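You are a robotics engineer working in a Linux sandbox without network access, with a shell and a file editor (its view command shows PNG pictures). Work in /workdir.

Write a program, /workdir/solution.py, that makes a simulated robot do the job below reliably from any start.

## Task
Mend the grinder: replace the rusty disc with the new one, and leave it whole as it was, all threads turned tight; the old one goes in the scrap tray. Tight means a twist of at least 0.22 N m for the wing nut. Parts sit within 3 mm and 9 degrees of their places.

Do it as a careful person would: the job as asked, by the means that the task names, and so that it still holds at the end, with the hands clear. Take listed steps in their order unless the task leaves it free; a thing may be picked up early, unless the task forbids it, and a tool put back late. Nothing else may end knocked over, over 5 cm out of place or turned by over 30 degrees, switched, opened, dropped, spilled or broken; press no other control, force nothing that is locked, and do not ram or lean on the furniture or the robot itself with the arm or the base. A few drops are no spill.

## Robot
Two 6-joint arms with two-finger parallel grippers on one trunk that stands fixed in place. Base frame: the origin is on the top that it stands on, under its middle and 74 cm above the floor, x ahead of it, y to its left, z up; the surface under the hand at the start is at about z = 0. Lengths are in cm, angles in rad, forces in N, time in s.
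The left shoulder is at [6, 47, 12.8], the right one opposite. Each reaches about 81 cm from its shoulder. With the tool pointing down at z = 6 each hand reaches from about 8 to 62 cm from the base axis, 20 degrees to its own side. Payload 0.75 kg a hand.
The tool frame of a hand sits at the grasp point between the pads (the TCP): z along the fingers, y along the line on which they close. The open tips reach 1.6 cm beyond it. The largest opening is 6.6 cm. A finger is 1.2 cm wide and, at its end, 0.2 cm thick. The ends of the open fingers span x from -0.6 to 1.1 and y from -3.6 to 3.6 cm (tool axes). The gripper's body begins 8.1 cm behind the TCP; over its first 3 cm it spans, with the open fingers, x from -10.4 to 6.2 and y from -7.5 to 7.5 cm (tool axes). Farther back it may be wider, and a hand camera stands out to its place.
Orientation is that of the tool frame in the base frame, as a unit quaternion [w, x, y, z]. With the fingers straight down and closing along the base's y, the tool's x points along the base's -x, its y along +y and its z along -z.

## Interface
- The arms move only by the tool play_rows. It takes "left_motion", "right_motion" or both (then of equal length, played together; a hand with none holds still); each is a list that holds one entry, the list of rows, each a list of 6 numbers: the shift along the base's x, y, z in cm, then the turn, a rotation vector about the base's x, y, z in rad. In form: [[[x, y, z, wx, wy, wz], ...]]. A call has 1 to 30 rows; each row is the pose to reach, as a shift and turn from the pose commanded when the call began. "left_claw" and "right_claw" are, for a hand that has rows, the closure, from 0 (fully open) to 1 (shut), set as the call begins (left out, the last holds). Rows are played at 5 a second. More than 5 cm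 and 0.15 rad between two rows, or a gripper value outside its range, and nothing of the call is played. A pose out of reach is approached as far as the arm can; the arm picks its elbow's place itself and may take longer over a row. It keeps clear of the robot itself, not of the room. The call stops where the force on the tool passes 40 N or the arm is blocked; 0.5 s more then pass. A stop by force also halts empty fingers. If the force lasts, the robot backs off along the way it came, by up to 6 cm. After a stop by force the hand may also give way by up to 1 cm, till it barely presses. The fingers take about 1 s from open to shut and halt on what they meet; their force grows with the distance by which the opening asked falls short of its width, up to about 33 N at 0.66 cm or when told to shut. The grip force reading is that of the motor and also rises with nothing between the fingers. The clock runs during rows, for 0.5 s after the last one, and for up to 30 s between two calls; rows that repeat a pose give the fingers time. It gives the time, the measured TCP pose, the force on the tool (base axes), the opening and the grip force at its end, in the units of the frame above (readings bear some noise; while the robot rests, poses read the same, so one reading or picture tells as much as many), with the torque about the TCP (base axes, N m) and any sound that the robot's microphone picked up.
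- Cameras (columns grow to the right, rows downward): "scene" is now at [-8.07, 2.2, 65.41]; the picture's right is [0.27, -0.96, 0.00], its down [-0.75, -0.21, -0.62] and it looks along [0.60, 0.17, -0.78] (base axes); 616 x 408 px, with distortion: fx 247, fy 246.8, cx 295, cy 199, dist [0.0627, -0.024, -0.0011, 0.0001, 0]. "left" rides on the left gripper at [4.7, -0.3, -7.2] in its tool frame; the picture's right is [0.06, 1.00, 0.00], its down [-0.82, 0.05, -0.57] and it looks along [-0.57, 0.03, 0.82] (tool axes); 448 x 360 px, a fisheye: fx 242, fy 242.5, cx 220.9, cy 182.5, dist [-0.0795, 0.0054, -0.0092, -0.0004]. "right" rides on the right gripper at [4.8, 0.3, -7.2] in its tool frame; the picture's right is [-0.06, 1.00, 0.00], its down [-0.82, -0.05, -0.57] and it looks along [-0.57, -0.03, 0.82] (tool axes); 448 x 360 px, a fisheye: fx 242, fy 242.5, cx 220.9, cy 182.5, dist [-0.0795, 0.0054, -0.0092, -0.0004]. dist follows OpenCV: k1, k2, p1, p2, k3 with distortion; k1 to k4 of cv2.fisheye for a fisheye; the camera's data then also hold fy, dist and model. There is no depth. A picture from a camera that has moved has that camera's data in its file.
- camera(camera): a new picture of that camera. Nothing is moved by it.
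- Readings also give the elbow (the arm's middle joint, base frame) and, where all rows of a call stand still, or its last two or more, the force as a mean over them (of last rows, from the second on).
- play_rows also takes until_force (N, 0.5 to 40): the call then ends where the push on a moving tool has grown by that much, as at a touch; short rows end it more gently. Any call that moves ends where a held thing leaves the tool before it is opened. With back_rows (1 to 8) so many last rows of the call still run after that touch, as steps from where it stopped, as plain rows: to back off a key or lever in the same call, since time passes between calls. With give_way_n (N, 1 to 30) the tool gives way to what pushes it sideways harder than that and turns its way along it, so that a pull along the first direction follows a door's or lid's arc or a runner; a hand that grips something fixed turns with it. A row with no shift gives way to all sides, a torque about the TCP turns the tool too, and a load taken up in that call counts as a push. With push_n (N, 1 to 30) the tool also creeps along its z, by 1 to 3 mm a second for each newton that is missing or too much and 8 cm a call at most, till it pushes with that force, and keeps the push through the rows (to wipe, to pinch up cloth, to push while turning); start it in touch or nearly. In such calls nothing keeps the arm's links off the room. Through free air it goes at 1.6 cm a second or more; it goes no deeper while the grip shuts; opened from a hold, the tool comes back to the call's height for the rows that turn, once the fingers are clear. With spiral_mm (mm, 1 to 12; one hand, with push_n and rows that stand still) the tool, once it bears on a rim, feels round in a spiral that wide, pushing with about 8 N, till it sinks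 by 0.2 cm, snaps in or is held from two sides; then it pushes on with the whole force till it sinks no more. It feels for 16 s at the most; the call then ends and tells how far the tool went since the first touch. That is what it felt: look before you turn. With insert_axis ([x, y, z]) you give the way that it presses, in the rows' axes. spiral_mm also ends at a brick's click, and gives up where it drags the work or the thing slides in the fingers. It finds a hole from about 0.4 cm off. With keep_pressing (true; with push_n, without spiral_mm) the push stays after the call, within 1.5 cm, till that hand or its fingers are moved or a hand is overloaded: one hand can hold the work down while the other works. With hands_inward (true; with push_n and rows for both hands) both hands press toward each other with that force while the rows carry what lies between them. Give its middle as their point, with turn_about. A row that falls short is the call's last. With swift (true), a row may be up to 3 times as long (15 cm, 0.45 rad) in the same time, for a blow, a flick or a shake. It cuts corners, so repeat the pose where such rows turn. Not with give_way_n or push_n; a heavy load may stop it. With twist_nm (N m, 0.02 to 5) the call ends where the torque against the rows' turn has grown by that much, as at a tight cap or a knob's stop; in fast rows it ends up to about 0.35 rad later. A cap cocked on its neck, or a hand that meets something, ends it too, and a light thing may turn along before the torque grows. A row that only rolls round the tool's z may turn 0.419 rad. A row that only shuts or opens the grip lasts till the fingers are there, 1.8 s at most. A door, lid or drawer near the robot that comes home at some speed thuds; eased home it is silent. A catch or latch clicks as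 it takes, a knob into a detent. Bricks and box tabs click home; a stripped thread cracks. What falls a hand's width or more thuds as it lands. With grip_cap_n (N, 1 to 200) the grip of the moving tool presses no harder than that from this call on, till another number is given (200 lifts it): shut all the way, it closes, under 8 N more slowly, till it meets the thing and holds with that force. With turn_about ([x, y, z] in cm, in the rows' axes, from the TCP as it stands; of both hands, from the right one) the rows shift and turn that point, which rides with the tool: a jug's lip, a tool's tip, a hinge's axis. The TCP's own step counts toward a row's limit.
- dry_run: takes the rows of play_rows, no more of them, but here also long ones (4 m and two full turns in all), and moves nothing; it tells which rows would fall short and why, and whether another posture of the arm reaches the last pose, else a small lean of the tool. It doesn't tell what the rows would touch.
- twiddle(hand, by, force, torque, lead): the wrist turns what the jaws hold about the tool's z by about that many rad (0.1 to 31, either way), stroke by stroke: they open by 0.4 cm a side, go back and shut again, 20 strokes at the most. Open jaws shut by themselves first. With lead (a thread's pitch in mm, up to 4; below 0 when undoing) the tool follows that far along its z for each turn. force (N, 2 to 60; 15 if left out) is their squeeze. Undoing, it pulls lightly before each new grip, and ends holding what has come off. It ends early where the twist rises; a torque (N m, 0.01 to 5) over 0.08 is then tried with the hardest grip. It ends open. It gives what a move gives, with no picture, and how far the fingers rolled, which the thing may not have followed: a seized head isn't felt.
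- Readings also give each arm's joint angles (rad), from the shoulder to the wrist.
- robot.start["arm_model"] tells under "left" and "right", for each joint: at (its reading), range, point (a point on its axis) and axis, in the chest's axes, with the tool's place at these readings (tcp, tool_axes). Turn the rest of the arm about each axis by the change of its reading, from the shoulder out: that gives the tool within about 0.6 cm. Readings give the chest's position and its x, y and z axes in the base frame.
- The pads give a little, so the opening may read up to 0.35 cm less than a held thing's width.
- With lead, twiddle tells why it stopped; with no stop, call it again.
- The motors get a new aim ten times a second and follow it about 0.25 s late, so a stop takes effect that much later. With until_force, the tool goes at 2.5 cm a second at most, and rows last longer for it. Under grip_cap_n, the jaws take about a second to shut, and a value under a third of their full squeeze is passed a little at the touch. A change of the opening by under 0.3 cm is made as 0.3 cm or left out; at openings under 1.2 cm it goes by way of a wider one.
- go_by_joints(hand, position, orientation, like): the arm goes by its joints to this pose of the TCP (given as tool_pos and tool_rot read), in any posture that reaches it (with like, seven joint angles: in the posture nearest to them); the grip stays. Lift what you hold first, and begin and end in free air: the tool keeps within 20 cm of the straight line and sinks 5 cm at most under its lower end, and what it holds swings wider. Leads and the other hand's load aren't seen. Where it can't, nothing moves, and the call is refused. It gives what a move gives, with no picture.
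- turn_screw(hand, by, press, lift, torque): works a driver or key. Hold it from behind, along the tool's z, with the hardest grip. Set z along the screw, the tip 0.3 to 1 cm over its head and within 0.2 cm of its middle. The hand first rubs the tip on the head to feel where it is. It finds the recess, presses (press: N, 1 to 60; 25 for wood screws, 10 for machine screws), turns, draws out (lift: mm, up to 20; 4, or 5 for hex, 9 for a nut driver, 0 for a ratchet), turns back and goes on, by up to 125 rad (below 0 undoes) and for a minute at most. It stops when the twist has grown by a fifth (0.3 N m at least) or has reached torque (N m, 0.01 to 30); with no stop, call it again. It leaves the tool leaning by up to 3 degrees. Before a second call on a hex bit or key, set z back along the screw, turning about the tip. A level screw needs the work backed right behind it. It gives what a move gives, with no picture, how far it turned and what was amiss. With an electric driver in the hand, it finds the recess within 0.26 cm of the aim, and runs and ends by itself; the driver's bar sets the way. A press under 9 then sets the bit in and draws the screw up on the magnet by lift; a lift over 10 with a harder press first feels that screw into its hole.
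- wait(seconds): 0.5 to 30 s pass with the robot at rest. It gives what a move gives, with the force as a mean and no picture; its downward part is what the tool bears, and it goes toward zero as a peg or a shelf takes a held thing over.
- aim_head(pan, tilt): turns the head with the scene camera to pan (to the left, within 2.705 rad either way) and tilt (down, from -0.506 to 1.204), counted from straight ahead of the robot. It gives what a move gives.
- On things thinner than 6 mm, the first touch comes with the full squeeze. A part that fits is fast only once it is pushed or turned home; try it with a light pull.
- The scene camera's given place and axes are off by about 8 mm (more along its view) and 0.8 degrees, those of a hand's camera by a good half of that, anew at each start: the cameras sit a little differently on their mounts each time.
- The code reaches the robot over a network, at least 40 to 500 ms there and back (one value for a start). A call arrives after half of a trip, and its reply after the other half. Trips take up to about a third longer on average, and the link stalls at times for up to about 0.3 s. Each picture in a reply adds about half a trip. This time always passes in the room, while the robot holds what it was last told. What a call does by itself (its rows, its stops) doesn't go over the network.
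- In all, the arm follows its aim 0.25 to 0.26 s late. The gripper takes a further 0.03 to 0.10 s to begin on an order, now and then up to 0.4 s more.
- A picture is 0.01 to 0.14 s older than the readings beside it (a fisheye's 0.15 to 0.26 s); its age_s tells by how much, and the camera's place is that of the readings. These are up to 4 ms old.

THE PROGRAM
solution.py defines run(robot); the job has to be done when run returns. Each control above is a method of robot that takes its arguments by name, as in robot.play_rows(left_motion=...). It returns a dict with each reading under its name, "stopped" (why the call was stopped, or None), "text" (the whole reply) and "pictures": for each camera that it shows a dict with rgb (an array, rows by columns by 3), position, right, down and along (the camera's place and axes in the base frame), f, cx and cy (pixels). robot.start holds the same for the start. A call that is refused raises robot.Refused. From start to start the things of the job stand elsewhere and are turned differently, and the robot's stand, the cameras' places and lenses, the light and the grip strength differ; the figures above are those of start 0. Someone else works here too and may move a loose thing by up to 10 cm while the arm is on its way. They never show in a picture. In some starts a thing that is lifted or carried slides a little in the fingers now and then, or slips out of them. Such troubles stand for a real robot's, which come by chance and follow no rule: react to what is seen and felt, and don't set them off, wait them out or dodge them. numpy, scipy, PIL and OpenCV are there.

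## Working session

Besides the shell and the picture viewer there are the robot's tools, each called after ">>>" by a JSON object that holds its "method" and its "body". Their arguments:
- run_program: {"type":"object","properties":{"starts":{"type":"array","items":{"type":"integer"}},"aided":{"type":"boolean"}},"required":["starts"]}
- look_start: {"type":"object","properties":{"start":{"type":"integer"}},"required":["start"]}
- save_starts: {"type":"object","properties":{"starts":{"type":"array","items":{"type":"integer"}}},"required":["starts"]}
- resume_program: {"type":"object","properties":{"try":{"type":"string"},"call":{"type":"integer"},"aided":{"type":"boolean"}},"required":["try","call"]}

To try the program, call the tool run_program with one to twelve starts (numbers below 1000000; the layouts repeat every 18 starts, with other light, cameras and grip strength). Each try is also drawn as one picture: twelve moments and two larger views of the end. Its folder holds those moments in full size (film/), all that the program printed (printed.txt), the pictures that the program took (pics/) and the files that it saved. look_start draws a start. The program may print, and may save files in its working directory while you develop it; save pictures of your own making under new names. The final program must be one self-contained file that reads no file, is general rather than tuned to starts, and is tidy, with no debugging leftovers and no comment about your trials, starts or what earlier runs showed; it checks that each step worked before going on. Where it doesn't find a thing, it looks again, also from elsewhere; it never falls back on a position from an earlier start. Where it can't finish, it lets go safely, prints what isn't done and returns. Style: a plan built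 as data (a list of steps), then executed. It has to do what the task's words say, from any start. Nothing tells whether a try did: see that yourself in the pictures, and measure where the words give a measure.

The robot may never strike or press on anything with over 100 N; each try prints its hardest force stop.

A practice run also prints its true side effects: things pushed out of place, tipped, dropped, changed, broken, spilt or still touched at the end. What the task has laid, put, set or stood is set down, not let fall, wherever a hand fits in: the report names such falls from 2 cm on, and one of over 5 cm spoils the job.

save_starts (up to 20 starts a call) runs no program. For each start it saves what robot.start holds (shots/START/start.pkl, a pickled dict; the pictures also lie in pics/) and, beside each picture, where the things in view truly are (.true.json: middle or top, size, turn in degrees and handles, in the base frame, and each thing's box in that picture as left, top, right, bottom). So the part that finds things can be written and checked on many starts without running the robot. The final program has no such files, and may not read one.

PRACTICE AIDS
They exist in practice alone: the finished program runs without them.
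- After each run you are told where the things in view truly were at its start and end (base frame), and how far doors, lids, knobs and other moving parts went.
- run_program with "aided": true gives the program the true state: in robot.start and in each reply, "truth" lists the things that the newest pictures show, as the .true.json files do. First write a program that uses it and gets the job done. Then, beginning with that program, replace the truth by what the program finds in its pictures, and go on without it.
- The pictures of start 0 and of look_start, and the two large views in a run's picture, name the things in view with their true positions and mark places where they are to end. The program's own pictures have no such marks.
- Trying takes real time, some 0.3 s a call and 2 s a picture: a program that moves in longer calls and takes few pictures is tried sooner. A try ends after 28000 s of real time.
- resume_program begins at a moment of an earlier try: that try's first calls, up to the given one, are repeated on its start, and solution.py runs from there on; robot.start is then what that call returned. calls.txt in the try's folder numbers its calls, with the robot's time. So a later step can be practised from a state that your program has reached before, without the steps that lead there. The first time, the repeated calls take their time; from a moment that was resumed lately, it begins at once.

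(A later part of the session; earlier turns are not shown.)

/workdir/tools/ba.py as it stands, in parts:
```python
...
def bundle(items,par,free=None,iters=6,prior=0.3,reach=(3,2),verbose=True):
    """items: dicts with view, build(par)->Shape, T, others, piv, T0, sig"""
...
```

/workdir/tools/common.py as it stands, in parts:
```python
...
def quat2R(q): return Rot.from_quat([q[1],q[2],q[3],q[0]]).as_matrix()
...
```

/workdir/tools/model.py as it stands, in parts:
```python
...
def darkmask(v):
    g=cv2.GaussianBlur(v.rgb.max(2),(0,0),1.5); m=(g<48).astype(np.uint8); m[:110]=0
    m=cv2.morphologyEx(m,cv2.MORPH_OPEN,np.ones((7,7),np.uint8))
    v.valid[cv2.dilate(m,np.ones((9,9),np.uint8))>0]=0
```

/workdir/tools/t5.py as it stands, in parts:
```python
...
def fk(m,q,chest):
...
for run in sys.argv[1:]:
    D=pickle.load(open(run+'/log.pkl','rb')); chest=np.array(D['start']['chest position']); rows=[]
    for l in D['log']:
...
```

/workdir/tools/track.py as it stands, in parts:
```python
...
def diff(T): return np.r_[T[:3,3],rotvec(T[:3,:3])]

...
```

>>> {"method": "run_program", "body": {"starts": [2]}}

```text
start 2: the program ran to its end; ended at 325 s after 166 calls; force stops 0; side effects: none; picture: runs/006_start2/film.png
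truly, at the start (base frame, cm): new disc middle [28.3, -20.7, 1.9], turned 169.0 degrees; brass collar middle [22.8, 1.0, 14.7], turned -90.0 degrees; red yoke middle [22.8, 1.0, 16.8], turned -90.0 degrees; wing nut middle [22.8, 7.2, 17.3], turned -90.0 degrees; wing nut middle [22.8, -5.2, 17.3], turned -90.0 degrees; rusty disc middle [22.8, 1.0, 13.2], turned -90.0 degrees; mill scrap top [36.0, 30.2, 0.4], turned -55.0 degrees; masa grinder middle [20.0, 1.0, 8.6], turned -90.0 degrees; spares board middle [34.8, -21.2, 0.5], turned -104.0 degrees; scrap tray middle [36.0, 30.2, 1.1], turned -55.0 degrees
truly, at the end (base frame, cm): new disc middle [28.3, -20.7, 1.9], turned 169.0 degrees; brass collar middle [22.8, 1.0, 14.7], turned -90.0 degrees; red yoke middle [22.8, 1.0, 16.8], turned -90.0 degrees; wing nut middle [22.8, 7.2, 17.3], turned -90.0 degrees; wing nut middle [22.8, -5.2, 17.3], turned -90.0 degrees; rusty disc middle [22.8, 1.0, 13.2], turned -90.0 degrees; mill scrap top [36.0, 30.2, 0.4], turned -55.0 degrees; spares board middle [34.8, -21.2, 0.5], turned -104.0 degrees; masa grinder middle [20.0, 1.0, 8.6], turned -90.0 degrees; scrap tray middle [36.0, 30.2, 1.1], turned -55.0 degrees
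plain
 -3  -5  69 10 |   4   0   9  1 |   4   1   7  1 |   3   2   4  3 |   3   4   1  3 |   3   4  -3  1 |   3   2  -8  3
 31  39  -7  3 |   3  -8  -5  3 |  -6 -11  -5  3 |  -9 -12  -4  3 |  -7   2  14  1 |  -6   2  14  1 |  -3  11  13  5
 -3  -8 114 14 |  16   2  10  3 |   8  -3 -19  4 |  -4   8 -27  4 |  -5   4 -24  4 |  -5   4 -25  4 |   4   2 -25  4
  6  -6 129  5 |  13  12 -60  6 |   5  13 -60  6 |  -1  -7  -5  3 |  -6  -5   6  2 |  -6  -4  11  1 |  -0  12   7  6
 11  31  17  8 |  24  18  16  3 |   2   3 -28  4 |  -2  -3 -13  2 |  -6  -7 -14  4 |  -4 -16  -7  4 |  -5 -11  -2  3
 56  50  -1  8 | -16  -1   4  4 | -11  -9   4  4 |   3  -0  -1  6 |   5  -3  -2  5 |   0  -9  -1  3 |  -3 -10  15  4
half
  1 -13  97  1 |  10   3  81  5 |   9   2  16  3 |   9   3  -9  2 |   7   3 -14  1 |   4   0 -20  1 |  -5 -11 -20  5
 31  29  14  6 |  16  -2  11  3 |   8  -6   5  3 |  -2  -5   4  3 |  -6   4  -3  2 |  -6   3  -3  2 |  -7   2  -3  2
 17  -9 136  4 |  21   3  48  4 |   2   0   6  4 |   3   9 -34  4 |   1   4 -34  5 |   3   7 -51  4 |  -1  -3 -39  7
  7 -10 137  6 |  12   5  48  2 |  13   5 -26  5 |  13   4 -29  5 |   4   5 -49  5 |  -2  -2 -40  6 | -13   3   5  4
 22  22  16  9 |  26  19  15  4 |  25  18  12  4 |  -2   6 -17  5 |  -3   5 -16  5 |   5   3 -13  3 |   4   2  -9  2
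 59  49   1  8 |   7  15  -4  7 |  -3   8   4  2 |   2  -0   3  2 |   1  -2   1  2 |   0   1  -2  1 |  -1   1  -4  1
dither
 -1  -4  97  2 |  11   8  54  4 |   1  -8  13  2 |   2  16  -9  4 |  -2 -14   3  3 |   3  -1   1  3 |  -7   6   1  3
 41  27  19  6 |  16   3  46  5 |   1   1   8  3 |   5   1  16  2 |  -3  -1  -9  2 |   1   9  -1  3 |   2  -8   6  1
  8  -9 148  7 |  12  -3  88  2 |   2   4  13  3 |   7   2   4  5 |  -2  -3   4  3 |  -1  -1 -10  4 |  -0  -6  11  4
  8 -23 137  7 |  18   7  67  1 |  -5  -1   9  2 |  -5  -7  14  1 |  11  -3  21  1 |  -0   0  -2  2 |   1  -2  -4  3
 18  24  14  7 |  38  36  15  8 |   5  -7  -5  5 |  -4  10  -1  6 |   3  -7  -1  2 |  -7   4  -5  2 |  -1   2   9  1
 59  47  -4  8 |  39  42  11  8 |   3  -9   0  1 |   1   1  -1  1 |  -3  -2  -1  2 |   1  -3   8  3 |  -4   2  -9  2
```

```bash
cd /workdir; cat runs/006_start2/printed.txt
```

```text
plain
 -3  -5  69 10 |   4   0   9  1 |   4   1   7  1 |   3   2   4  3 |   3   4   1  3 |   3   4  -3  1 |   3   2  -8  3
 31  39  -7  3 |   3  -8  -5  3 |  -6 -11  -5  3 |  -9 -12  -4  3 |  -7   2  14  1 |  -6   2  14  1 |  -3  11  13  5
 -3  -8 114 14 |  16   2  10  3 |   8  -3 -19  4 |  -4   8 -27  4 |  -5   4 -24  4 |  -5   4 -25  4 |   4   2 -25  4
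  6  -6 129  5 |  13  12 -60  6 |   5  13 -60  6 |  -1  -7  -5  3 |  -6  -5   6  2 |  -6  -4  11  1 |  -0  12   7  6
 11  31  17  8 |  24  18  16  3 |   2   3 -28  4 |  -2  -3 -13  2 |  -6  -7 -14  4 |  -4 -16  -7  4 |  -5 -11  -2  3
 56  50  -1  8 | -16  -1   4  4 | -11  -9   4  4 |   3  -0  -1  6 |   5  -3  -2  5 |   0  -9  -1  3 |  -3 -10  15  4
half
  1 -13  97  1 |  10   3  81  5 |   9   2  16  3 |   9   3  -9  2 |   7   3 -14  1 |   4   0 -20  1 |  -5 -11 -20  5
 31  29  14  6 |  16  -2  11  3 |   8  -6   5  3 |  -2  -5   4  3 |  -6   4  -3  2 |  -6   3  -3  2 |  -7   2  -3  2
 17  -9 136  4 |  21   3  48  4 |   2   0   6  4 |   3   9 -34  4 |   1   4 -34  5 |   3   7 -51  4 |  -1  -3 -39  7
  7 -10 137  6 |  12   5  48  2 |  13   5 -26  5 |  13   4 -29  5 |   4   5 -49  5 |  -2  -2 -40  6 | -13   3   5  4
 22  22  16  9 |  26  19  15  4 |  25  18  12  4 |  -2   6 -17  5 |  -3   5 -16  5 |   5   3 -13  3 |   4   2  -9  2
 59  49   1  8 |   7  15  -4  7 |  -3   8   4  2 |   2  -0   3  2 |   1  -2   1  2 |   0   1  -2  1 |  -1   1  -4  1
dither
 -1  -4  97  2 |  11   8  54  4 |   1  -8  13  2 |   2  16  -9  4 |  -2 -14   3  3 |   3  -1   1  3 |  -7   6   1  3
 41  27  19  6 |  16   3  46  5 |   1   1   8  3 |   5   1  16  2 |  -3  -1  -9  2 |   1   9  -1  3 |   2  -8   6  1
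  8  -9 148  7 |  12  -3  88  2 |   2   4  13  3 |   7   2   4  5 |  -2  -3   4  3 |  -1  -1 -10  4 |  -0  -6  11  4
  8 -23 137  7 |  18   7  67  1 |  -5  -1   9  2 |  -5  -7  14  1 |  11  -3  21  1 |  -0   0  -2  2 |   1  -2  -4  3
 18  24  14  7 |  38  36  15  8 |   5  -7  -5  5 |  -4  10  -1  6 |   3  -7  -1  2 |  -7   4  -5  2 |  -1   2   9  1
 59  47  -4  8 |  39  42  11  8 |   3  -9   0  1 |   1   1  -1  1 |  -3  -2  -1  2 |   1  -3   8  3 |  -4   2  -9  2
```

```bash
cd /workdir; mkdir -p src; cat > src/a_geometry.py <<'EOF'
import math

import cv2
import numpy as np
from scipy.spatial.transform import Rotation

PI = math.pi


# ---------------------------------------------------------------- rigid motions (cm, rad)

def rot(vector):
    return Rotation.from_rotvec(vector).as_matrix()


def rotvec(R):
    return Rotation.from_matrix(R).as_rotvec()


def pose(p=(0, 0, 0), R=np.eye(3)):
    T = np.eye(4)
    T[:3, :3], T[:3, 3] = R, p
    return T


def spin(angle):
    return pose(R=rot([0, 0, angle]))


def up(height):
    return pose((0, 0, height))


def inv(T):
    return pose(-T[:3, :3].T @ T[:3, 3], T[:3, :3].T)


def apply(T, points):
    return np.asarray(points, float) @ T[:3, :3].T + T[:3, 3]


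def unit(v):
    return v / (np.linalg.norm(v, axis=-1, keepdims=True) + 1e-12)


def orthonormal(axes):
    u, _, v = np.linalg.svd(np.array(axes, float).T)
    return u @ v


def moved(T, step):
    """T shifted and turned by a 6-vector along its own axes."""
    return T @ pose(step[:3], rot(step[3:]))


def step_between(A, B):
    D = inv(A) @ B
    return np.r_[D[:3, 3], rotvec(D[:3, :3])]


def gap(A, B):
    """Shift and turn from A to B along the base's axes."""
    return np.r_[B[:3, 3] - A[:3, 3], rotvec(B[:3, :3] @ A[:3, :3].T)]


def shifted(T, step):
    return pose(T[:3, 3] + step[:3], rot(step[3:]) @ T[:3, :3])


def carry(T):
    """Takes a small step along a frame's axes to the same step along its parent's axes."""
    R, (x, y, z) = T[:3, :3], T[:3, 3]
    return np.block([[R, np.array([[0, -z, y], [z, 0, -x], [-y, x, 0]]) @ R], [np.zeros((3, 3)), R]])


def spread(*sigmas):
    return np.diag(np.square(sigmas))


def heading(T):
    return math.atan2(-T[0, 1], T[1, 1])


def lean(T):
    return math.acos(np.clip(T[2, 2], -1, 1))


def wrap(angle, period=2 * PI):
    return (angle + period / 2) % period - period / 2


def norm(v):
    return float(np.linalg.norm(v))


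DOWN = pose(R=np.diag([-1.0, 1.0, -1.0]))
EOF
cat > src/b_shapes.py <<'EOF'


# ---------------------------------------------------------------- shapes of the parts

def ring(radius, z, sides=24, y=0.0, phase=0.0):
    a = np.arange(sides) * 2 * PI / sides + phase
    return np.c_[radius * np.cos(a), y + radius * np.sin(a), np.full(sides, float(z))]


def rod(radius, z0, z1, sides=24, y=0.0, top=None, phase=0.0):
    return ring(radius, z0, sides, y, phase), ring(top or radius, z1, sides, y, phase)


def level_rod(radius, x0, x1, z, top=None):
    return tuple(p[:, [2, 0, 1]] for p in rod(radius, x0, x1, 32, z, top))


def block(x0, x1, y0, y1, z0, z1):
    return tuple(np.array([[x0, y0, z], [x1, y0, z], [x1, y1, z], [x0, y1, z]], float) for z in (z0, z1))


class Shape:
    """A body made of convex prisms, with lines marked on its faces; covers only hide things."""

    def __init__(self, solids=(), marks=(), covers=()):
        self.solids, self.marks, self.covers = list(solids), list(marks), list(covers)
        self.hulls, ends, faces = [], [], []
        for k, (a, b) in enumerate(self.solids + self.covers):
            a1, b1 = np.roll(a, -1, 0), np.roll(b, -1, 0)
            corners = np.vstack([a, b])
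            middle = corners.mean(0)
            sides = unit(np.cross(b1 - a, b - a1))
            sides *= np.sign(np.sum(sides * (a - middle), 1))[:, None]
            cap = unit(np.cross(a, a1).sum(0))
            cap *= np.sign(cap @ (a.mean(0) - middle))
            normals = np.vstack([sides, cap, -cap])
            reach = np.linalg.norm(corners - middle, axis=1).max()
            self.hulls.append((normals, (corners @ normals.T).max(0), middle, reach))
            if k < len(self.solids):
                caps = np.tile(cap, (len(a), 1))
                ends += [np.stack(e, 1) for e in ((a, a1), (b, b1), (a1, b1))]
                faces += [np.stack([sides, f], 1) for f in (caps, -caps, np.roll(sides, -1, 0))]
        creases = [np.sum(f[:, 0] * f[:, 1], 1) < 0.75 for f in faces]
        for line, normal in self.marks:
            count = len(line) if len(line) > 2 else 1
            ends.append(np.stack([line, np.roll(line, -1, 0)], 1)[:count])
            faces.append(np.tile(np.asarray(normal, float), (count, 2, 1)))
            creases.append(np.ones(count, bool))
        if ends:
            self.ends, self.faces, self.creases = map(np.concatenate, (ends, faces, creases))

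    @staticmethod
    def joined(members, hiding=()):
        def at(prisms, T):
            return [(apply(T, a), apply(T, b)) for a, b in prisms]
        return Shape([p for s, T in members for p in at(s.solids, T)],
                     [(apply(T, line), T[:3, :3] @ n) for s, T in members for line, n in s.marks],
                     [p for s, T in members for p in at(s.covers, T)]
                     + [p for s, T in hiding for p in at(s.solids + s.covers, T)])

    def hides(self, eye, points, margin=-0.02):
        hidden = np.zeros(len(points), bool)
        sight = eye - points
        for normals, offsets, middle, reach in self.hulls:
            t = np.clip(np.sum((middle - points) * sight, 1) / np.sum(sight * sight, 1), 0, 1)
            near = np.linalg.norm(points + sight * t[:, None] - middle, axis=1) < reach + 2 * abs(margin)
            k = np.flatnonzero(near & ~hidden)
            if len(k):
                rate = sight[k] @ normals.T
                rate[np.abs(rate) < 1e-9] = 1e-9
                t = (offsets + margin - points[k] @ normals.T) / rate
                enter, leave = np.where(rate < 0, t, 0).max(1), np.where(rate > 0, t, 1).min(1)
                hidden[k[np.maximum(enter, 0) < np.minimum(leave, 1)]] = True
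        return hidden

    def outline(self, eye, spacing):
        """Evenly spaced points and tangents on the edges that show from eye."""
        sight = eye - self.ends.mean(1)
        facing = np.einsum("eij,ej->ei", self.faces, sight) > 0
        shown = (facing[:, 0] != facing[:, 1]) | (facing[:, 0] & self.creases)
        start, run, sight = self.ends[shown, 0], np.diff(self.ends[shown], axis=1)[:, 0], sight[shown]
        length = np.linalg.norm(np.cross(run, sight), axis=1) / np.sum(sight * sight, 1) / spacing
        total = np.cumsum(length)
        at = np.arange(0.5, length.sum())
        k = np.searchsorted(total, at)
        points = start[k] + run[k] * (1 - (total[k] - at) / length[k])[:, None]
        clear = ~self.hides(eye, points)
        return points[clear], unit(run[k])[clear]


def fingers(opening):
    """The two fingers in the tool frame; their free edges are the marks."""
    marks, covers = [], []
    for side in (1, -1):
        def at(*points):
            return np.array([[x, side * (opening / 2 + y), z] for x, y, z in points])
        for line in (((0.62, 0, TIP), (0.03, 0, TIP)),
                     ((0.857, 0.271, 1.4), (1.543, 1.747, -2.0)),
                     ((-0.240, 0.023, 1.4), (-1.549, 0.388, -2.2))):
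            marks.append((at(*line), (0, 0, -1)))
        tip = at((0.78, 0.03, TIP), (0.78, 0.15, TIP), (-0.13, 0.15, TIP), (-0.13, 0.03, TIP))
        root = at((2.15, 0.7, -5.4), (2.15, 3.15, -5.4), (-2.65, 3.15, -5.4), (-2.65, 0.78, -5.4))
        covers.append((tip, root))
        covers.append(tuple(at((2.3, 1.0, z), (2.3, 6, z), (0, 6, z), (0, 1.0, z)) for z in (-3.3, -6)))
    return Shape(marks=marks), Shape(covers=covers)
EOF
cat > src/c_vision.py <<'EOF'


# ---------------------------------------------------------------- fitting shapes to pictures

class View:
    """A picture with its lens; T is where the camera is taken to be."""

    def __init__(self, picture):
        self.rgb = np.asarray(picture["rgb"])
        self.T = pose(picture["position"], orthonormal([picture[k] for k in ("right", "down", "along")]))
        self.focal = np.array([picture["f"], picture.get("fy", picture["f"])])
        self.centre = np.array([picture["cx"], picture["cy"]])
        self.dist = np.array(picture["dist"], float)
        self.fisheye = picture["model"] == "fisheye"
        height, width = self.rgb.shape[:2]
        self.size = np.array([width, height])
        self.pixels = np.stack(np.meshgrid(np.arange(width), np.arange(height)), -1)
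        self.valid = np.zeros((height, width), bool)
        self.valid[2:-2, 2:-2] = True
        if self.fisheye:
            self.valid &= np.linalg.norm((self.pixels - self.centre) / self.focal, axis=2) < 0.93
        image = self.rgb.astype(np.float32)
        self.image = cv2.GaussianBlur(image * float(0.6 / np.percentile(image[self.valid], 85)), (0, 0), 0.6)
        self.hiding = []
        self._edge_maps = None

    def project(self, X):
        k = self.dist
        if self.fisheye:
            r = np.hypot(X[..., 0], X[..., 1]) + 1e-12
            t = np.arctan2(r, X[..., 2])
            s = np.minimum(t * t, 1.7)
            m = X[..., :2] * (t * (1 + s * (k[0] + s * (k[1] + s * (k[2] + s * k[3])))) / r)[..., None]
        else:
            x, y = X[..., 0] / X[..., 2], X[..., 1] / X[..., 2]
            r2 = x * x + y * y
            s = np.minimum(r2, 2.5)
            g = 1 + s * (k[0] + s * (k[1] + s * k[4]))
            m = np.stack([x * g + 2 * k[2] * x * y + k[3] * (r2 + 2 * x * x),
                          y * g + 2 * k[3] * x * y + k[2] * (r2 + 2 * y * y)], -1)
        return m * self.focal + self.centre

    def index(self, uv):
        i = np.clip(np.round(uv), 0, self.size - 1).astype(int)
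        return i[..., 1], i[..., 0]

    def shows(self, X):
        """Which points (camera frame) lie in the picture, unhidden."""
        shown = self.valid[self.index(self.project(X))] & (X[:, 2] > 0.3 * np.linalg.norm(X, axis=1))
        for shape, T in self.hiding:
            back = inv(T)
            shown[shown] = ~shape.hides(back[:3, 3], apply(back, X[shown]), 0.1)
        return shown

    def outline(self, shape, T, spacing):
        """Points of the shape's visible edges, their pixels and their normals in the picture."""
        points, tangents = shape.outline(inv(T)[:3, 3], spacing)
        X = apply(T, points)
        uv = self.project(X)
        along = unit(self.project(X + 0.01 * tangents @ T[:3, :3].T) - uv)
        shown = self.shows(X)
        return points[shown], uv[shown], (along[:, ::-1] * [1, -1])[shown]

    def edges_across(self, uv, normals, reach):
        """Offsets and strengths of the four clearest edges along each normal."""
        offsets = np.arange(-reach - 1, reach + 1.01, 0.5)
        profile = 0
        for side in (-1.2, 0, 1.2):
            at = uv + side * normals[:, ::-1] * [1, -1]
            grid = (at[:, None] + normals[:, None] * offsets[:, None]).astype(np.float32)
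            profile = profile + cv2.remap(self.image, grid, None, cv2.INTER_CUBIC,
                                          borderMode=cv2.BORDER_REPLICATE) / 3
        slope = np.linalg.norm(profile[:, 2:] - profile[:, :-2], axis=2)
        a, b, c = slope[:, :-2], slope[:, 1:-1], slope[:, 2:]
        peaks = np.where((b >= a) & (b > c), b, 0)
        where = offsets[2:-2] + 0.25 * (a - c) / np.minimum(a - 2 * b + c, -1e-6)
        best = np.argsort(-peaks, 1)[:, :4]
        power = np.take_along_axis(peaks, best, 1) ** 2
        return np.where(power > 0, np.take_along_axis(where, best, 1), 0), power / (power + EDGE ** 2)

    def edge_maps(self):
        """Edge strength for each of twelve directions, coarsely and finely blurred."""
        if self._edge_maps is None:
            gx, gy = (cv2.Sobel(self.image, cv2.CV_32F, *d) / 8 for d in ((1, 0), (0, 1)))
            xx, xy, yy = (gx * gx).sum(2), (gx * gy).sum(2), (gy * gy).sum(2)
            power = xx + yy + 1e-9
            maps = []
            for a in np.arange(12) * PI / 12:
                c, s = math.cos(a), math.sin(a)
                share = (c * c * xx + 2 * c * s * xy + s * s * yy) / power
                maps.append((share ** 4 * power / (power + EDGE ** 2) * self.valid).astype(np.float32))
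            self._edge_maps = [np.stack([cv2.GaussianBlur(cv2.dilate(m, disk(grow)), (0, 0), blur) for m in maps])
                               for grow, blur in ((5, 2.5), (3, 1.2))]
        return self._edge_maps


def disk(size):
    return cv2.getStructuringElement(cv2.MORPH_ELLIPSE, (size, size))


class Fit:
    """A pose in the camera frame, its covariance, and the share of the outline found in the picture."""

    def __init__(self, T, cov, score=0.0, count=0, strain=0.0):
        self.T, self.cov, self.score, self.count, self.strain = T, cov, score, count, strain

    def merit(self):
        return self.score * self.count / (self.count + 15) - 0.003 * self.strain


def edge_rates(view, T, points, normals):
    X = apply(T, points)
    uv = view.project(X)
    g = np.stack([np.sum((view.project(X + 0.01 * T[:3, k]) - uv) * normals, 1) * 100 for k in range(3)], 1)
    return np.c_[g, np.cross(points, g)]


def refine(view, shape, T, guess, cov, spacing=0.01, reaches=(5, 3, 2)):
    """Draws the shape's outline from T onto the nearest edges, held to the guess by cov."""
    stiffness = np.linalg.inv(cov)
    for reach in reaches:
        points, uv, normals = view.outline(shape, T, spacing)
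        if len(points) < 12:
            return Fit(T, cov)
        offsets, strength = view.edges_across(uv, normals, reach)
        J, pull, step = edge_rates(view, T, points, normals), step_between(guess, T), np.zeros(6)
        for width in np.geomspace(max(reach / 2, 0.7), max(reach / 6, 0.5), 6):
            w = strength * np.exp(-0.5 * ((offsets - (J @ step)[:, None]) / width) ** 2)
            total = w.sum(1) + 1e-9
            weight = total / (total + 0.25) / (1 + width * width)
            H = J.T @ (J * weight[:, None]) + stiffness
            step = np.linalg.solve(H, J.T @ (weight * (w * offsets).sum(1) / total) - stiffness @ pull)
        T = moved(T, step)
    found = (strength * np.exp(-0.5 * ((offsets - (J @ step)[:, None]) / 0.7) ** 2)).max(1)
    pull = step_between(guess, T)
    return Fit(T, np.linalg.inv(H), found.mean(), len(points), pull @ stiffness @ pull)


def search(view, shape, guess, cov, spacing=0.01, tries=2500, finalists=4):
    """The best pose of the shape within cov of the guess, by a random search and refinement."""
    points, _, normals = view.outline(shape, guess, spacing)
    if len(points) < 12:
        return Fit(guess, cov)
    rng = np.random.default_rng(0)
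    pick = rng.permutation(len(points))[:200]
    points, normals = points[pick], normals[pick]
    bins = np.round(np.arctan2(normals[:, 1], normals[:, 0]) / PI * 12).astype(int) % 12
    root = np.linalg.cholesky(cov)
    J = edge_rates(view, guess, points, normals) @ root
    metric = J.T @ J / len(points)

    def scores(Z, maps):
        steps = Z @ root.T
        X = apply(guess, points @ rot(steps[:, 3:]).transpose(0, 2, 1) + steps[:, None, :3])
        return maps[(bins, *view.index(view.project(X)))].mean(1) - 0.002 * np.sum(Z * Z, 1)

    coarse, fine = view.edge_maps()
    Z = rng.normal(size=(tries, 6))
    Z = np.vstack([np.zeros(6), Z[np.argsort(-scores(Z, coarse))[:31]]])
    for maps, pixels in ((coarse, 5), (coarse, 3), (coarse, 2.5), (fine, 2), (fine, 1.5), (fine, 1)):
        jitter = np.linalg.cholesky(np.linalg.inv(6 * metric / pixels ** 2 + 4 * np.eye(6)))
        brood = Z[:, None] + rng.normal(size=(len(Z), 20, 6)) @ jitter.T
        brood[:, 0] = Z
        score = scores(brood.reshape(-1, 6), maps).reshape(len(Z), -1)
        Z = brood[np.arange(len(Z)), score.argmax(1)]
    chosen = []
    for z in Z[np.argsort(-score.max(1))]:
        if len(chosen) < finalists and all((z - y) @ metric @ (z - y) > 1 for y in chosen):
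            chosen.append(z)
    return max((refine(view, shape, moved(guess, root @ z), guess, cov, spacing) for z in chosen), key=Fit.merit)
EOF
cat > tools/t6.py <<'EOF'
import sys,pickle,time; sys.path.insert(0,'/workdir/tools')
from model import *; from ba import bundle
poses=pickle.load(open('/workdir/view/poses004.pkl','rb'))
P={'bx0': -6.959, 'bx1': 6.903, 'by': 7.965, 'bz': 3.043, 'colr': 2.327, 'ldr': 4.187, 'ldz0': 11.379, 'barx': 0.88, 'bary': 7.061, 'barz': 11.614, 'barz0': 10.762, 'postr': 0.746, 'stemr': 1.188, 'stemz': 6.943, 'plx0': -9.345, 'plx1': -8.673, 'ply': 2.301, 'plz1': 9.631, 'plz0': 3.924, 'tx0': -15.428, 'tx1': -14.478, 'ty': 1.69, 'tz1': 7.769, 'tz0': 7.244, 'hx0': 2.126, 'hx1': 7.364, 'hx2': 9.753, 'hr0': 1.292, 'hr1': 4.045, 'hr2': 4.169, 'hz': 7.58, 'dz': 12.692, 'dr': 4.195, 'hubr': 1.334, 'colrr': 1.342, 'bossr': 0.964, 'bossz': 16.949, 'knobr': 1.05, 'knobz': 17.47, 'nutr': 0.701, 'nutz': 0.917}
D={s:pickle.load(open(f'/workdir/runs/004_start{s}/log.pkl','rb'))['log'] for s in (0,1)}
for gam in (1.0,1.6):
    items=[]
    for s,i,T,sc,H,piv in poses:
        v=View(D[s][i]['pic']); darkmask(v); im=v.rgb.astype(np.float32); im=im/np.percentile(im[v.valid>0],85)
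        v.img=cv2.GaussianBlur((0.6/gam*im**gam).astype(np.float32),(0,0),0.6)
        items.append(dict(view=v,build=whole,T=T,T0=T,sig=[.8,.8,.8,.04,.04,.04],piv=piv))
    print(gam); p=bundle(items,P,iters=8,verbose=False); print(np.mean([m['fit']['score'] for m in items]),p)
EOF
python3 tools/t6.py
```

```text
1.0
0.620206271443799 {'bx0': -6.962, 'bx1': 6.908, 'by': 7.957, 'bz': 3.071, 'colr': 2.36, 'ldr': 4.167, 'ldz0': 11.357, 'barx': 0.873, 'bary': 7.054, 'barz': 11.623, 'barz0': 10.751, 'postr': 0.75, 'stemr': 1.181, 'stemz': 6.95, 'plx0': -9.33, 'plx1': -8.679, 'ply': 2.305, 'plz1': 9.639, 'plz0': 3.85, 'tx0': -15.399, 'tx1': -14.471, 'ty': 1.682, 'tz1': 7.789, 'tz0': 7.241, 'hx0': 2.096, 'hx1': 7.404, 'hx2': 9.746, 'hr0': 1.273, 'hr1': 4.057, 'hr2': 4.17, 'hz': 7.589, 'dz': 12.703, 'dr': 4.196, 'hubr': 1.341, 'colrr': 1.345, 'bossr': 0.968, 'bossz': 16.947, 'knobr': 1.045, 'knobz': 17.467, 'nutr': 0.697, 'nutz': 0.921}
1.6
0.5231200466111209 {'bx0': -6.946, 'bx1': 6.914, 'by': 7.955, 'bz': 3.093, 'colr': 2.413, 'ldr': 4.169, 'ldz0': 11.373, 'barx': 0.868, 'bary': 7.043, 'barz': 11.639, 'barz0': 10.739, 'postr': 0.76, 'stemr': 1.174, 'stemz': 6.962, 'plx0': -9.308, 'plx1': -8.692, 'ply': 2.307, 'plz1': 9.65, 'plz0': 3.755, 'tx0': -15.362, 'tx1': -14.466, 'ty': 1.664, 'tz1': 7.811, 'tz0': 7.236, 'hx0': 2.077, 'hx1': 7.413, 'hx2': 9.732, 'hr0': 1.27, 'hr1': 4.06, 'hr2': 4.175, 'hz': 7.599, 'dz': 12.714, 'dr': 4.199, 'hubr': 1.346, 'colrr': 1.348, 'bossr': 0.975, 'bossz': 16.944, 'knobr': 1.035, 'knobz': 17.462, 'nutr': 0.694, 'nutz': 0.925}
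```

```bash
cd /workdir; cat > tools/t7.py <<'EOF'
import sys; sys.argv=sys.argv[:1]
exec(open('tools/t5.py').read())
for run in ('runs/005_start0','runs/005_start1'):
    D=pickle.load(open(run+'/log.pkl','rb')); chest=np.array(D['start']['chest position']); Q=[];C=[];FF=[];JJ=[]
    for l in D['log']:
        h=l['side']; m=D['start']['arm_model'][h]; r=l['read']; q=np.array(r[h+'_joint angles'])[[0,1,3,4,5,6]]
        T,J=fk(m,q,chest); e=np.r_[l['cmd'][0]-r[h+'_tool_pos'],rotvec(l['cmd'][1]@quat2R(r[h+'_tool_rot']).T)]
        Q.append(q*1e3); C.append((q+np.linalg.solve(J,e))*1e3); FF.append(r.get(h+'_mean force',r[h+'_contact_force'])); JJ.append(J)
    Q=np.array(Q);C=np.array(C);FF=np.array(FF)
    for a in (0,64):
        out=[]
        for j in range(6):
            i=np.arange(a+1,a+32); best=min((np.sqrt(np.mean((np.clip(Q[i-1,j],C[i,j]-b-d,C[i,j]-b+d)-Q[i,j])**2)),b,d) for b in np.arange(-25,25,.5) for d in np.arange(0,20,.5))
            out.append('j%d rms %.1f b %.1f d %.1f'%(j+1,*best))
        print(' | '.join(out))
        i=np.arange(a,a+64); X=np.c_[(C-Q)[i],np.ones(64)]; tau=np.array([JJ[k][:3].T@FF[k]/100 for k in i])
        w=np.linalg.lstsq(np.c_[FF[i],np.ones(64)],(C-Q)[i,:3],rcond=None)[0]; print('  from force: res',np.std(np.c_[FF[i],np.ones(64)]@w-(C-Q)[i,:3],0))
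        if run[-1]=='0':
            for j in (1,2): print('  dq',j+1,[(int(Q[k,j]-Q[k-1,j]),int(C[k,j]-Q[k,j])) for k in range(a+1,a+32)])
EOF
python3 tools/t7.py
```

```text
j1 rms 1.3 b -1.5 d 0.5 | j2 rms 1.9 b -0.5 d 14.0 | j3 rms 3.5 b -10.0 d 9.0 | j4 rms 2.4 b 2.0 d 2.5 | j5 rms 3.7 b 3.0 d 3.5 | j6 rms 2.4 b -1.0 d 2.5
  from force: res [1.02 2.25 3.83]
  dq 2 [(0, 0), (84, 11), (-85, -13), (0, 7), (38, 10), (-47, -14), (-31, -16), (122, 14), (36, 12), (-127, -14), (-4, -3), (163, 13), (-93, -16), (33, 17), (-103, -15), (42, 13), (0, -7), (-7, -14), (-7, -12), (-5, -7), (21, 13), (-5, -12), (0, 2), (-2, -11), (-5, -14), (-2, 0), (12, 12), (-5, -16), (2, 14), (-21, -12), (7, 10)]
  dq 3 [(2, -3), (-100, -18), (162, -1), (-48, -10), (-46, -13), (80, 0), (28, 3), (-193, -23), (-67, -17), (222, 0), (-28, -16), (-246, -21), (140, 3), (-39, -25), (173, 0), (-70, -16), (28, -5), (0, -6), (18, -1), (0, -19), (-53, -19), (40, -4), (-8, -24), (0, -6), (31, 0), (-9, -23), (-38, -15), (2, 2), (-20, -20), (83, -3), (-117, -14)]
j1 rms 2.0 b 5.0 d 2.0 | j2 rms 2.1 b 15.5 d 9.0 | j3 rms 2.0 b -10.5 d 8.0 | j4 rms 2.3 b -6.0 d 3.0 | j5 rms 2.5 b -5.0 d 2.0 | j6 rms 4.5 b 7.5 d 2.0
  from force: res [1.81 1.71 1.8 ]
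  dq 2 [(-18, 2), (9, 27), (2, 7), (0, 24), (28, 23), (24, 27), (-83, 9), (38, 24), (23, 25), (-72, 11), (101, 24), (23, 26), (-86, 1), (44, 24), (-12, 8), (17, 23), (-28, 5), (0, 12), (13, 20), (-18, 5), (37, 23), (-39, 9), (0, 10), (-1, 14), (7, 23), (0, 5), (-2, 8), (19, 23), (0, 10), (-2, 16), (-38, 6)]
  dq 3 [(26, 0), (-9, -21), (18, -1), (2, -12), (-48, -17), (-8, -20), (111, -4), (-62, -17), (-21, -17), (117, -3), (-189, -20), (-1, -22), (79, 0), (-19, -18), (21, -6), (-39, -16), (44, -1), (10, -1), (-29, -13), (15, -2), (-54, -19), (53, -4), (0, -15), (0, -12), (-14, -17), (3, -2), (2, -11), (-16, -20), (16, -5), (-9, -17), (-19, -18)]
j1 rms 2.2 b -1.0 d 1.5 | j2 rms 2.8 b -1.5 d 14.0 | j3 rms 5.6 b -9.5 d 9.0 | j4 rms 2.5 b 1.5 d 2.0 | j5 rms 4.2 b 2.5 d 4.0 | j6 rms 3.0 b -1.0 d 3.0
  from force: res [1.71 2.43 4.18]
j1 rms 3.0 b 5.0 d 1.5 | j2 rms 2.3 b 15.5 d 8.5 | j3 rms 3.2 b -13.0 d 8.0 | j4 rms 2.6 b -5.5 d 1.5 | j5 rms 2.6 b -3.5 d 4.0 | j6 rms 3.7 b 6.5 d 2.0
  from force: res [2.48 2.13 2.74]
```

```bash
cd /workdir; cat > tools/t8.py <<'EOF'
import sys; sys.argv=sys.argv[:1]
exec(open('tools/t5.py').read())
for run in ('runs/005_start0','runs/005_start1'):
    D=pickle.load(open(run+'/log.pkl','rb')); chest=np.array(D['start']['chest position']); S=[];FF=[];JJ=[];TT=[]
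    for l in D['log']:
        h=l['side']; m=D['start']['arm_model'][h]; r=l['read']; q=np.array(r[h+'_joint angles'])[[0,1,3,4,5,6]]
        T,J=fk(m,q,chest); e=np.r_[l['cmd'][0]-r[h+'_tool_pos'],rotvec(l['cmd'][1]@quat2R(r[h+'_tool_rot']).T)]
        S.append(np.linalg.solve(J,e)*1e3); FF.append(r.get(h+'_mean force',r[h+'_contact_force'])); JJ.append(J*np.r_[.01,.01,.01,1,1,1][:,None]); TT.append(r[h+'_ft_torque'])
    S=np.array(S);FF=np.array(FF);TT=np.array(TT)
    for a in (0,64):
        i=np.arange(a,a+32)
        for name,f in (('123',lambda J,F,T:J[:3,:3].T@F),('pinv',lambda J,F,T:np.linalg.solve(J[:3,:3],J[:3]@J[:3].T@F))):
            tau=np.array([f(JJ[k],FF[k],TT[k]) for k in i]); out=[]
            for j in range(3):
                k=np.polyfit(tau[:,j],S[i,j],1); out.append('k %.1f b %.1f res %.1f'%(*k,np.std(S[i,j]-np.polyval(k,tau[:,j]))))
            print(a,name,' | '.join(out))
        tau=np.array([JJ[k][:3,:3].T@FF[k] for k in i])
        print(np.linalg.lstsq(np.c_[tau[:,1:],np.ones(32)],S[i,1:3],rcond=None)[0].T, JJ[a][:3,1:3].T*100, JJ[a][:3,4]*100)
        if run[-1]=='0': print(np.c_[S[i][:8],FF[i][:8],TT[i][:8]])
EOF
python3 tools/t8.py
```

```text
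0 123 k -2.3 b -1.3 res 1.5 | k 15.8 b -4.8 res 9.1 | k -5.0 b -10.7 res 4.4
0 pinv k -2.5 b -1.3 res 1.5 | k -23.9 b 6.1 res 8.1 | k -3.1 b -10.9 res 4.6
[[-15.6   11.32   3.1 ]
 [ -8.77  -2.57  -8.58]] [[  3.54   8.85 -44.9 ]
 [ -6.39 -15.96 -30.02]] [ -7.42 -18.54  -0.16]
[[ -2.32   9.7   -2.85  -0.37  -0.54  -0.35   0.65   1.15   1.96  -0.1    0.03   0.04]
 [ -1.37  -0.59  -3.43   2.12   0.24  -7.69   1.36   3.11   1.72  -0.06   0.1    0.01]
 [ -2.21  11.42 -18.47  -3.11   6.45  -2.51  -2.34  -5.98  -2.9    0.08   0.02  -0.02]
 [ -1.85 -13.91  -1.35   7.22   0.01  -1.13   2.21   6.9    1.73  -0.12  -0.02   0.02]
 [ -1.91   7.53 -10.4    6.55  -3.92  -3.64  -1.63  -4.57  -2.34  -0.03  -0.04   0.01]
 [ -2.16  10.17 -13.5   -2.51   3.24   0.69  -2.37  -5.67  -2.82   0.12   0.02  -0.01]
 [ -0.7  -14.02   0.2    0.76  -2.73   3.21   2.45   6.49   1.86  -0.07  -0.04  -0.01]
 [ -1.33 -16.28   3.1    0.95  -5.68  -3.95   2.59   6.69   2.03  -0.08   0.08  -0.04]]
64 123 k -3.7 b 4.7 res 2.7 | k 8.3 b 14.8 res 8.0 | k -6.0 b -10.8 res 2.6
64 pinv k -3.4 b 4.7 res 2.7 | k -21.9 b 19.6 res 4.7 | k -4.4 b -11.1 res 2.7
[[-18.85   9.14  18.01]
 [ -4.84  -5.12 -10.2 ]] [[ -2.21  -2.2  -30.94]
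 [-23.74 -23.57 -27.03]] [-14.2  -14.04  -0.24]
[[  3.72  22.62  -1.04  -4.85  -8.9    5.87   0.42   0.28   1.78  -0.1    0.04   0.03]
 [  3.78   3.     0.11 -10.69  -7.11   5.93   3.1    3.21  -0.56   0.02   0.02  -0.05]
 [  7.37  27.38 -21.21 -12.12  -1.85  17.66  -2.22  -2.89  -0.18  -0.05   0.08  -0.03]
 [  6.93   7.5   -1.24  -5.16 -10.06  10.84   2.82   2.58   0.36  -0.07   0.09   0.05]
 [  8.    24.72 -12.18  -5.36  -1.58   9.89  -1.1   -1.7    0.12   0.09  -0.04  -0.02]
 [  7.29  23.33 -17.86  -6.65  -3.16  13.38  -2.75  -2.51  -0.76   0.02  -0.05   0.04]
 [  5.59  27.02 -20.23  -0.58  -8.98   3.13  -2.54  -2.8   -0.11  -0.11   0.03   0.04]
 [  0.09   9.44  -4.16   3.27  -6.28   0.4    3.38   2.4   -0.16  -0.13   0.04   0.04]]
0 123 k 9.0 b -0.5 res 2.3 | k 15.4 b -5.4 res 9.1 | k -5.6 b -10.1 res 5.8
0 pinv k 8.2 b -0.5 res 2.3 | k -23.7 b 3.8 res 9.5 | k -3.5 b -10.3 res 6.0
[[-16.5   11.94   1.59]
 [ -9.59  -2.64  -8.03]] [[  3.58   8.93 -44.94]
 [ -6.34 -15.79 -29.89]] [ -7.44 -18.54  -0.05]
64 123 k -11.9 b 4.9 res 3.3 | k 10.5 b 15.1 res 7.2 | k -5.9 b -13.1 res 3.8
64 pinv k -9.5 b 4.9 res 3.3 | k -19.6 b 19.1 res 5.4 | k -4.3 b -13.2 res 4.0
[[-15.27   8.4   17.82]
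 [ -8.84  -4.22 -12.03]] [[ -2.08  -2.08 -30.91]
 [-23.58 -23.51 -27.12]] [-14.17 -14.07  -0.25]
```

```bash
cd /workdir; python3 - <<'EOF'
s=open('tools/t8.py').read()
s=s.replace("JJ.append(J*np.r_[.01,.01,.01,1,1,1][:,None])","JJ.append((J+np.r_[np.cross(J[3:].T,-T[:3,2]*20).T,np.zeros((3,6))])*np.r_[.01,.01,.01,1,1,1][:,None])")
s=s[:s.index("        tau=np.array([JJ[k][:3,:3]")]
s=s.replace(",('pinv',lambda J,F,T:np.linalg.solve(J[:3,:3],J[:3]@J[:3].T@F))",",")
s+="        print('   tau range',np.percentile(tau,[5,95],axis=0).T.ravel())\n"
exec(s)
EOF
```

```text
0 123 k -4.5 b -1.3 res 1.4 | k -14.9 b 4.5 res 3.1 | k -16.6 b -8.9 res 4.0
   tau range [-0.13  0.13 -0.67  1.3  -0.55  0.69]
64 123 k -10.2 b 4.7 res 2.6 | k -14.4 b 18.5 res 2.2 | k -13.0 b -9.9 res 2.5
   tau range [-0.09  0.09 -0.56  0.87 -0.61  0.75]
0 123 k 10.7 b -0.5 res 2.3 | k -16.1 b 3.0 res 4.1 | k -17.6 b -8.4 res 5.5
   tau range [-0.13  0.1  -0.64  1.25 -0.57  0.69]
64 123 k -15.0 b 4.9 res 3.2 | k -13.6 b 18.5 res 3.0 | k -13.0 b -12.2 res 3.4
   tau range [-0.1   0.09 -0.51  0.79 -0.64  0.78]
```

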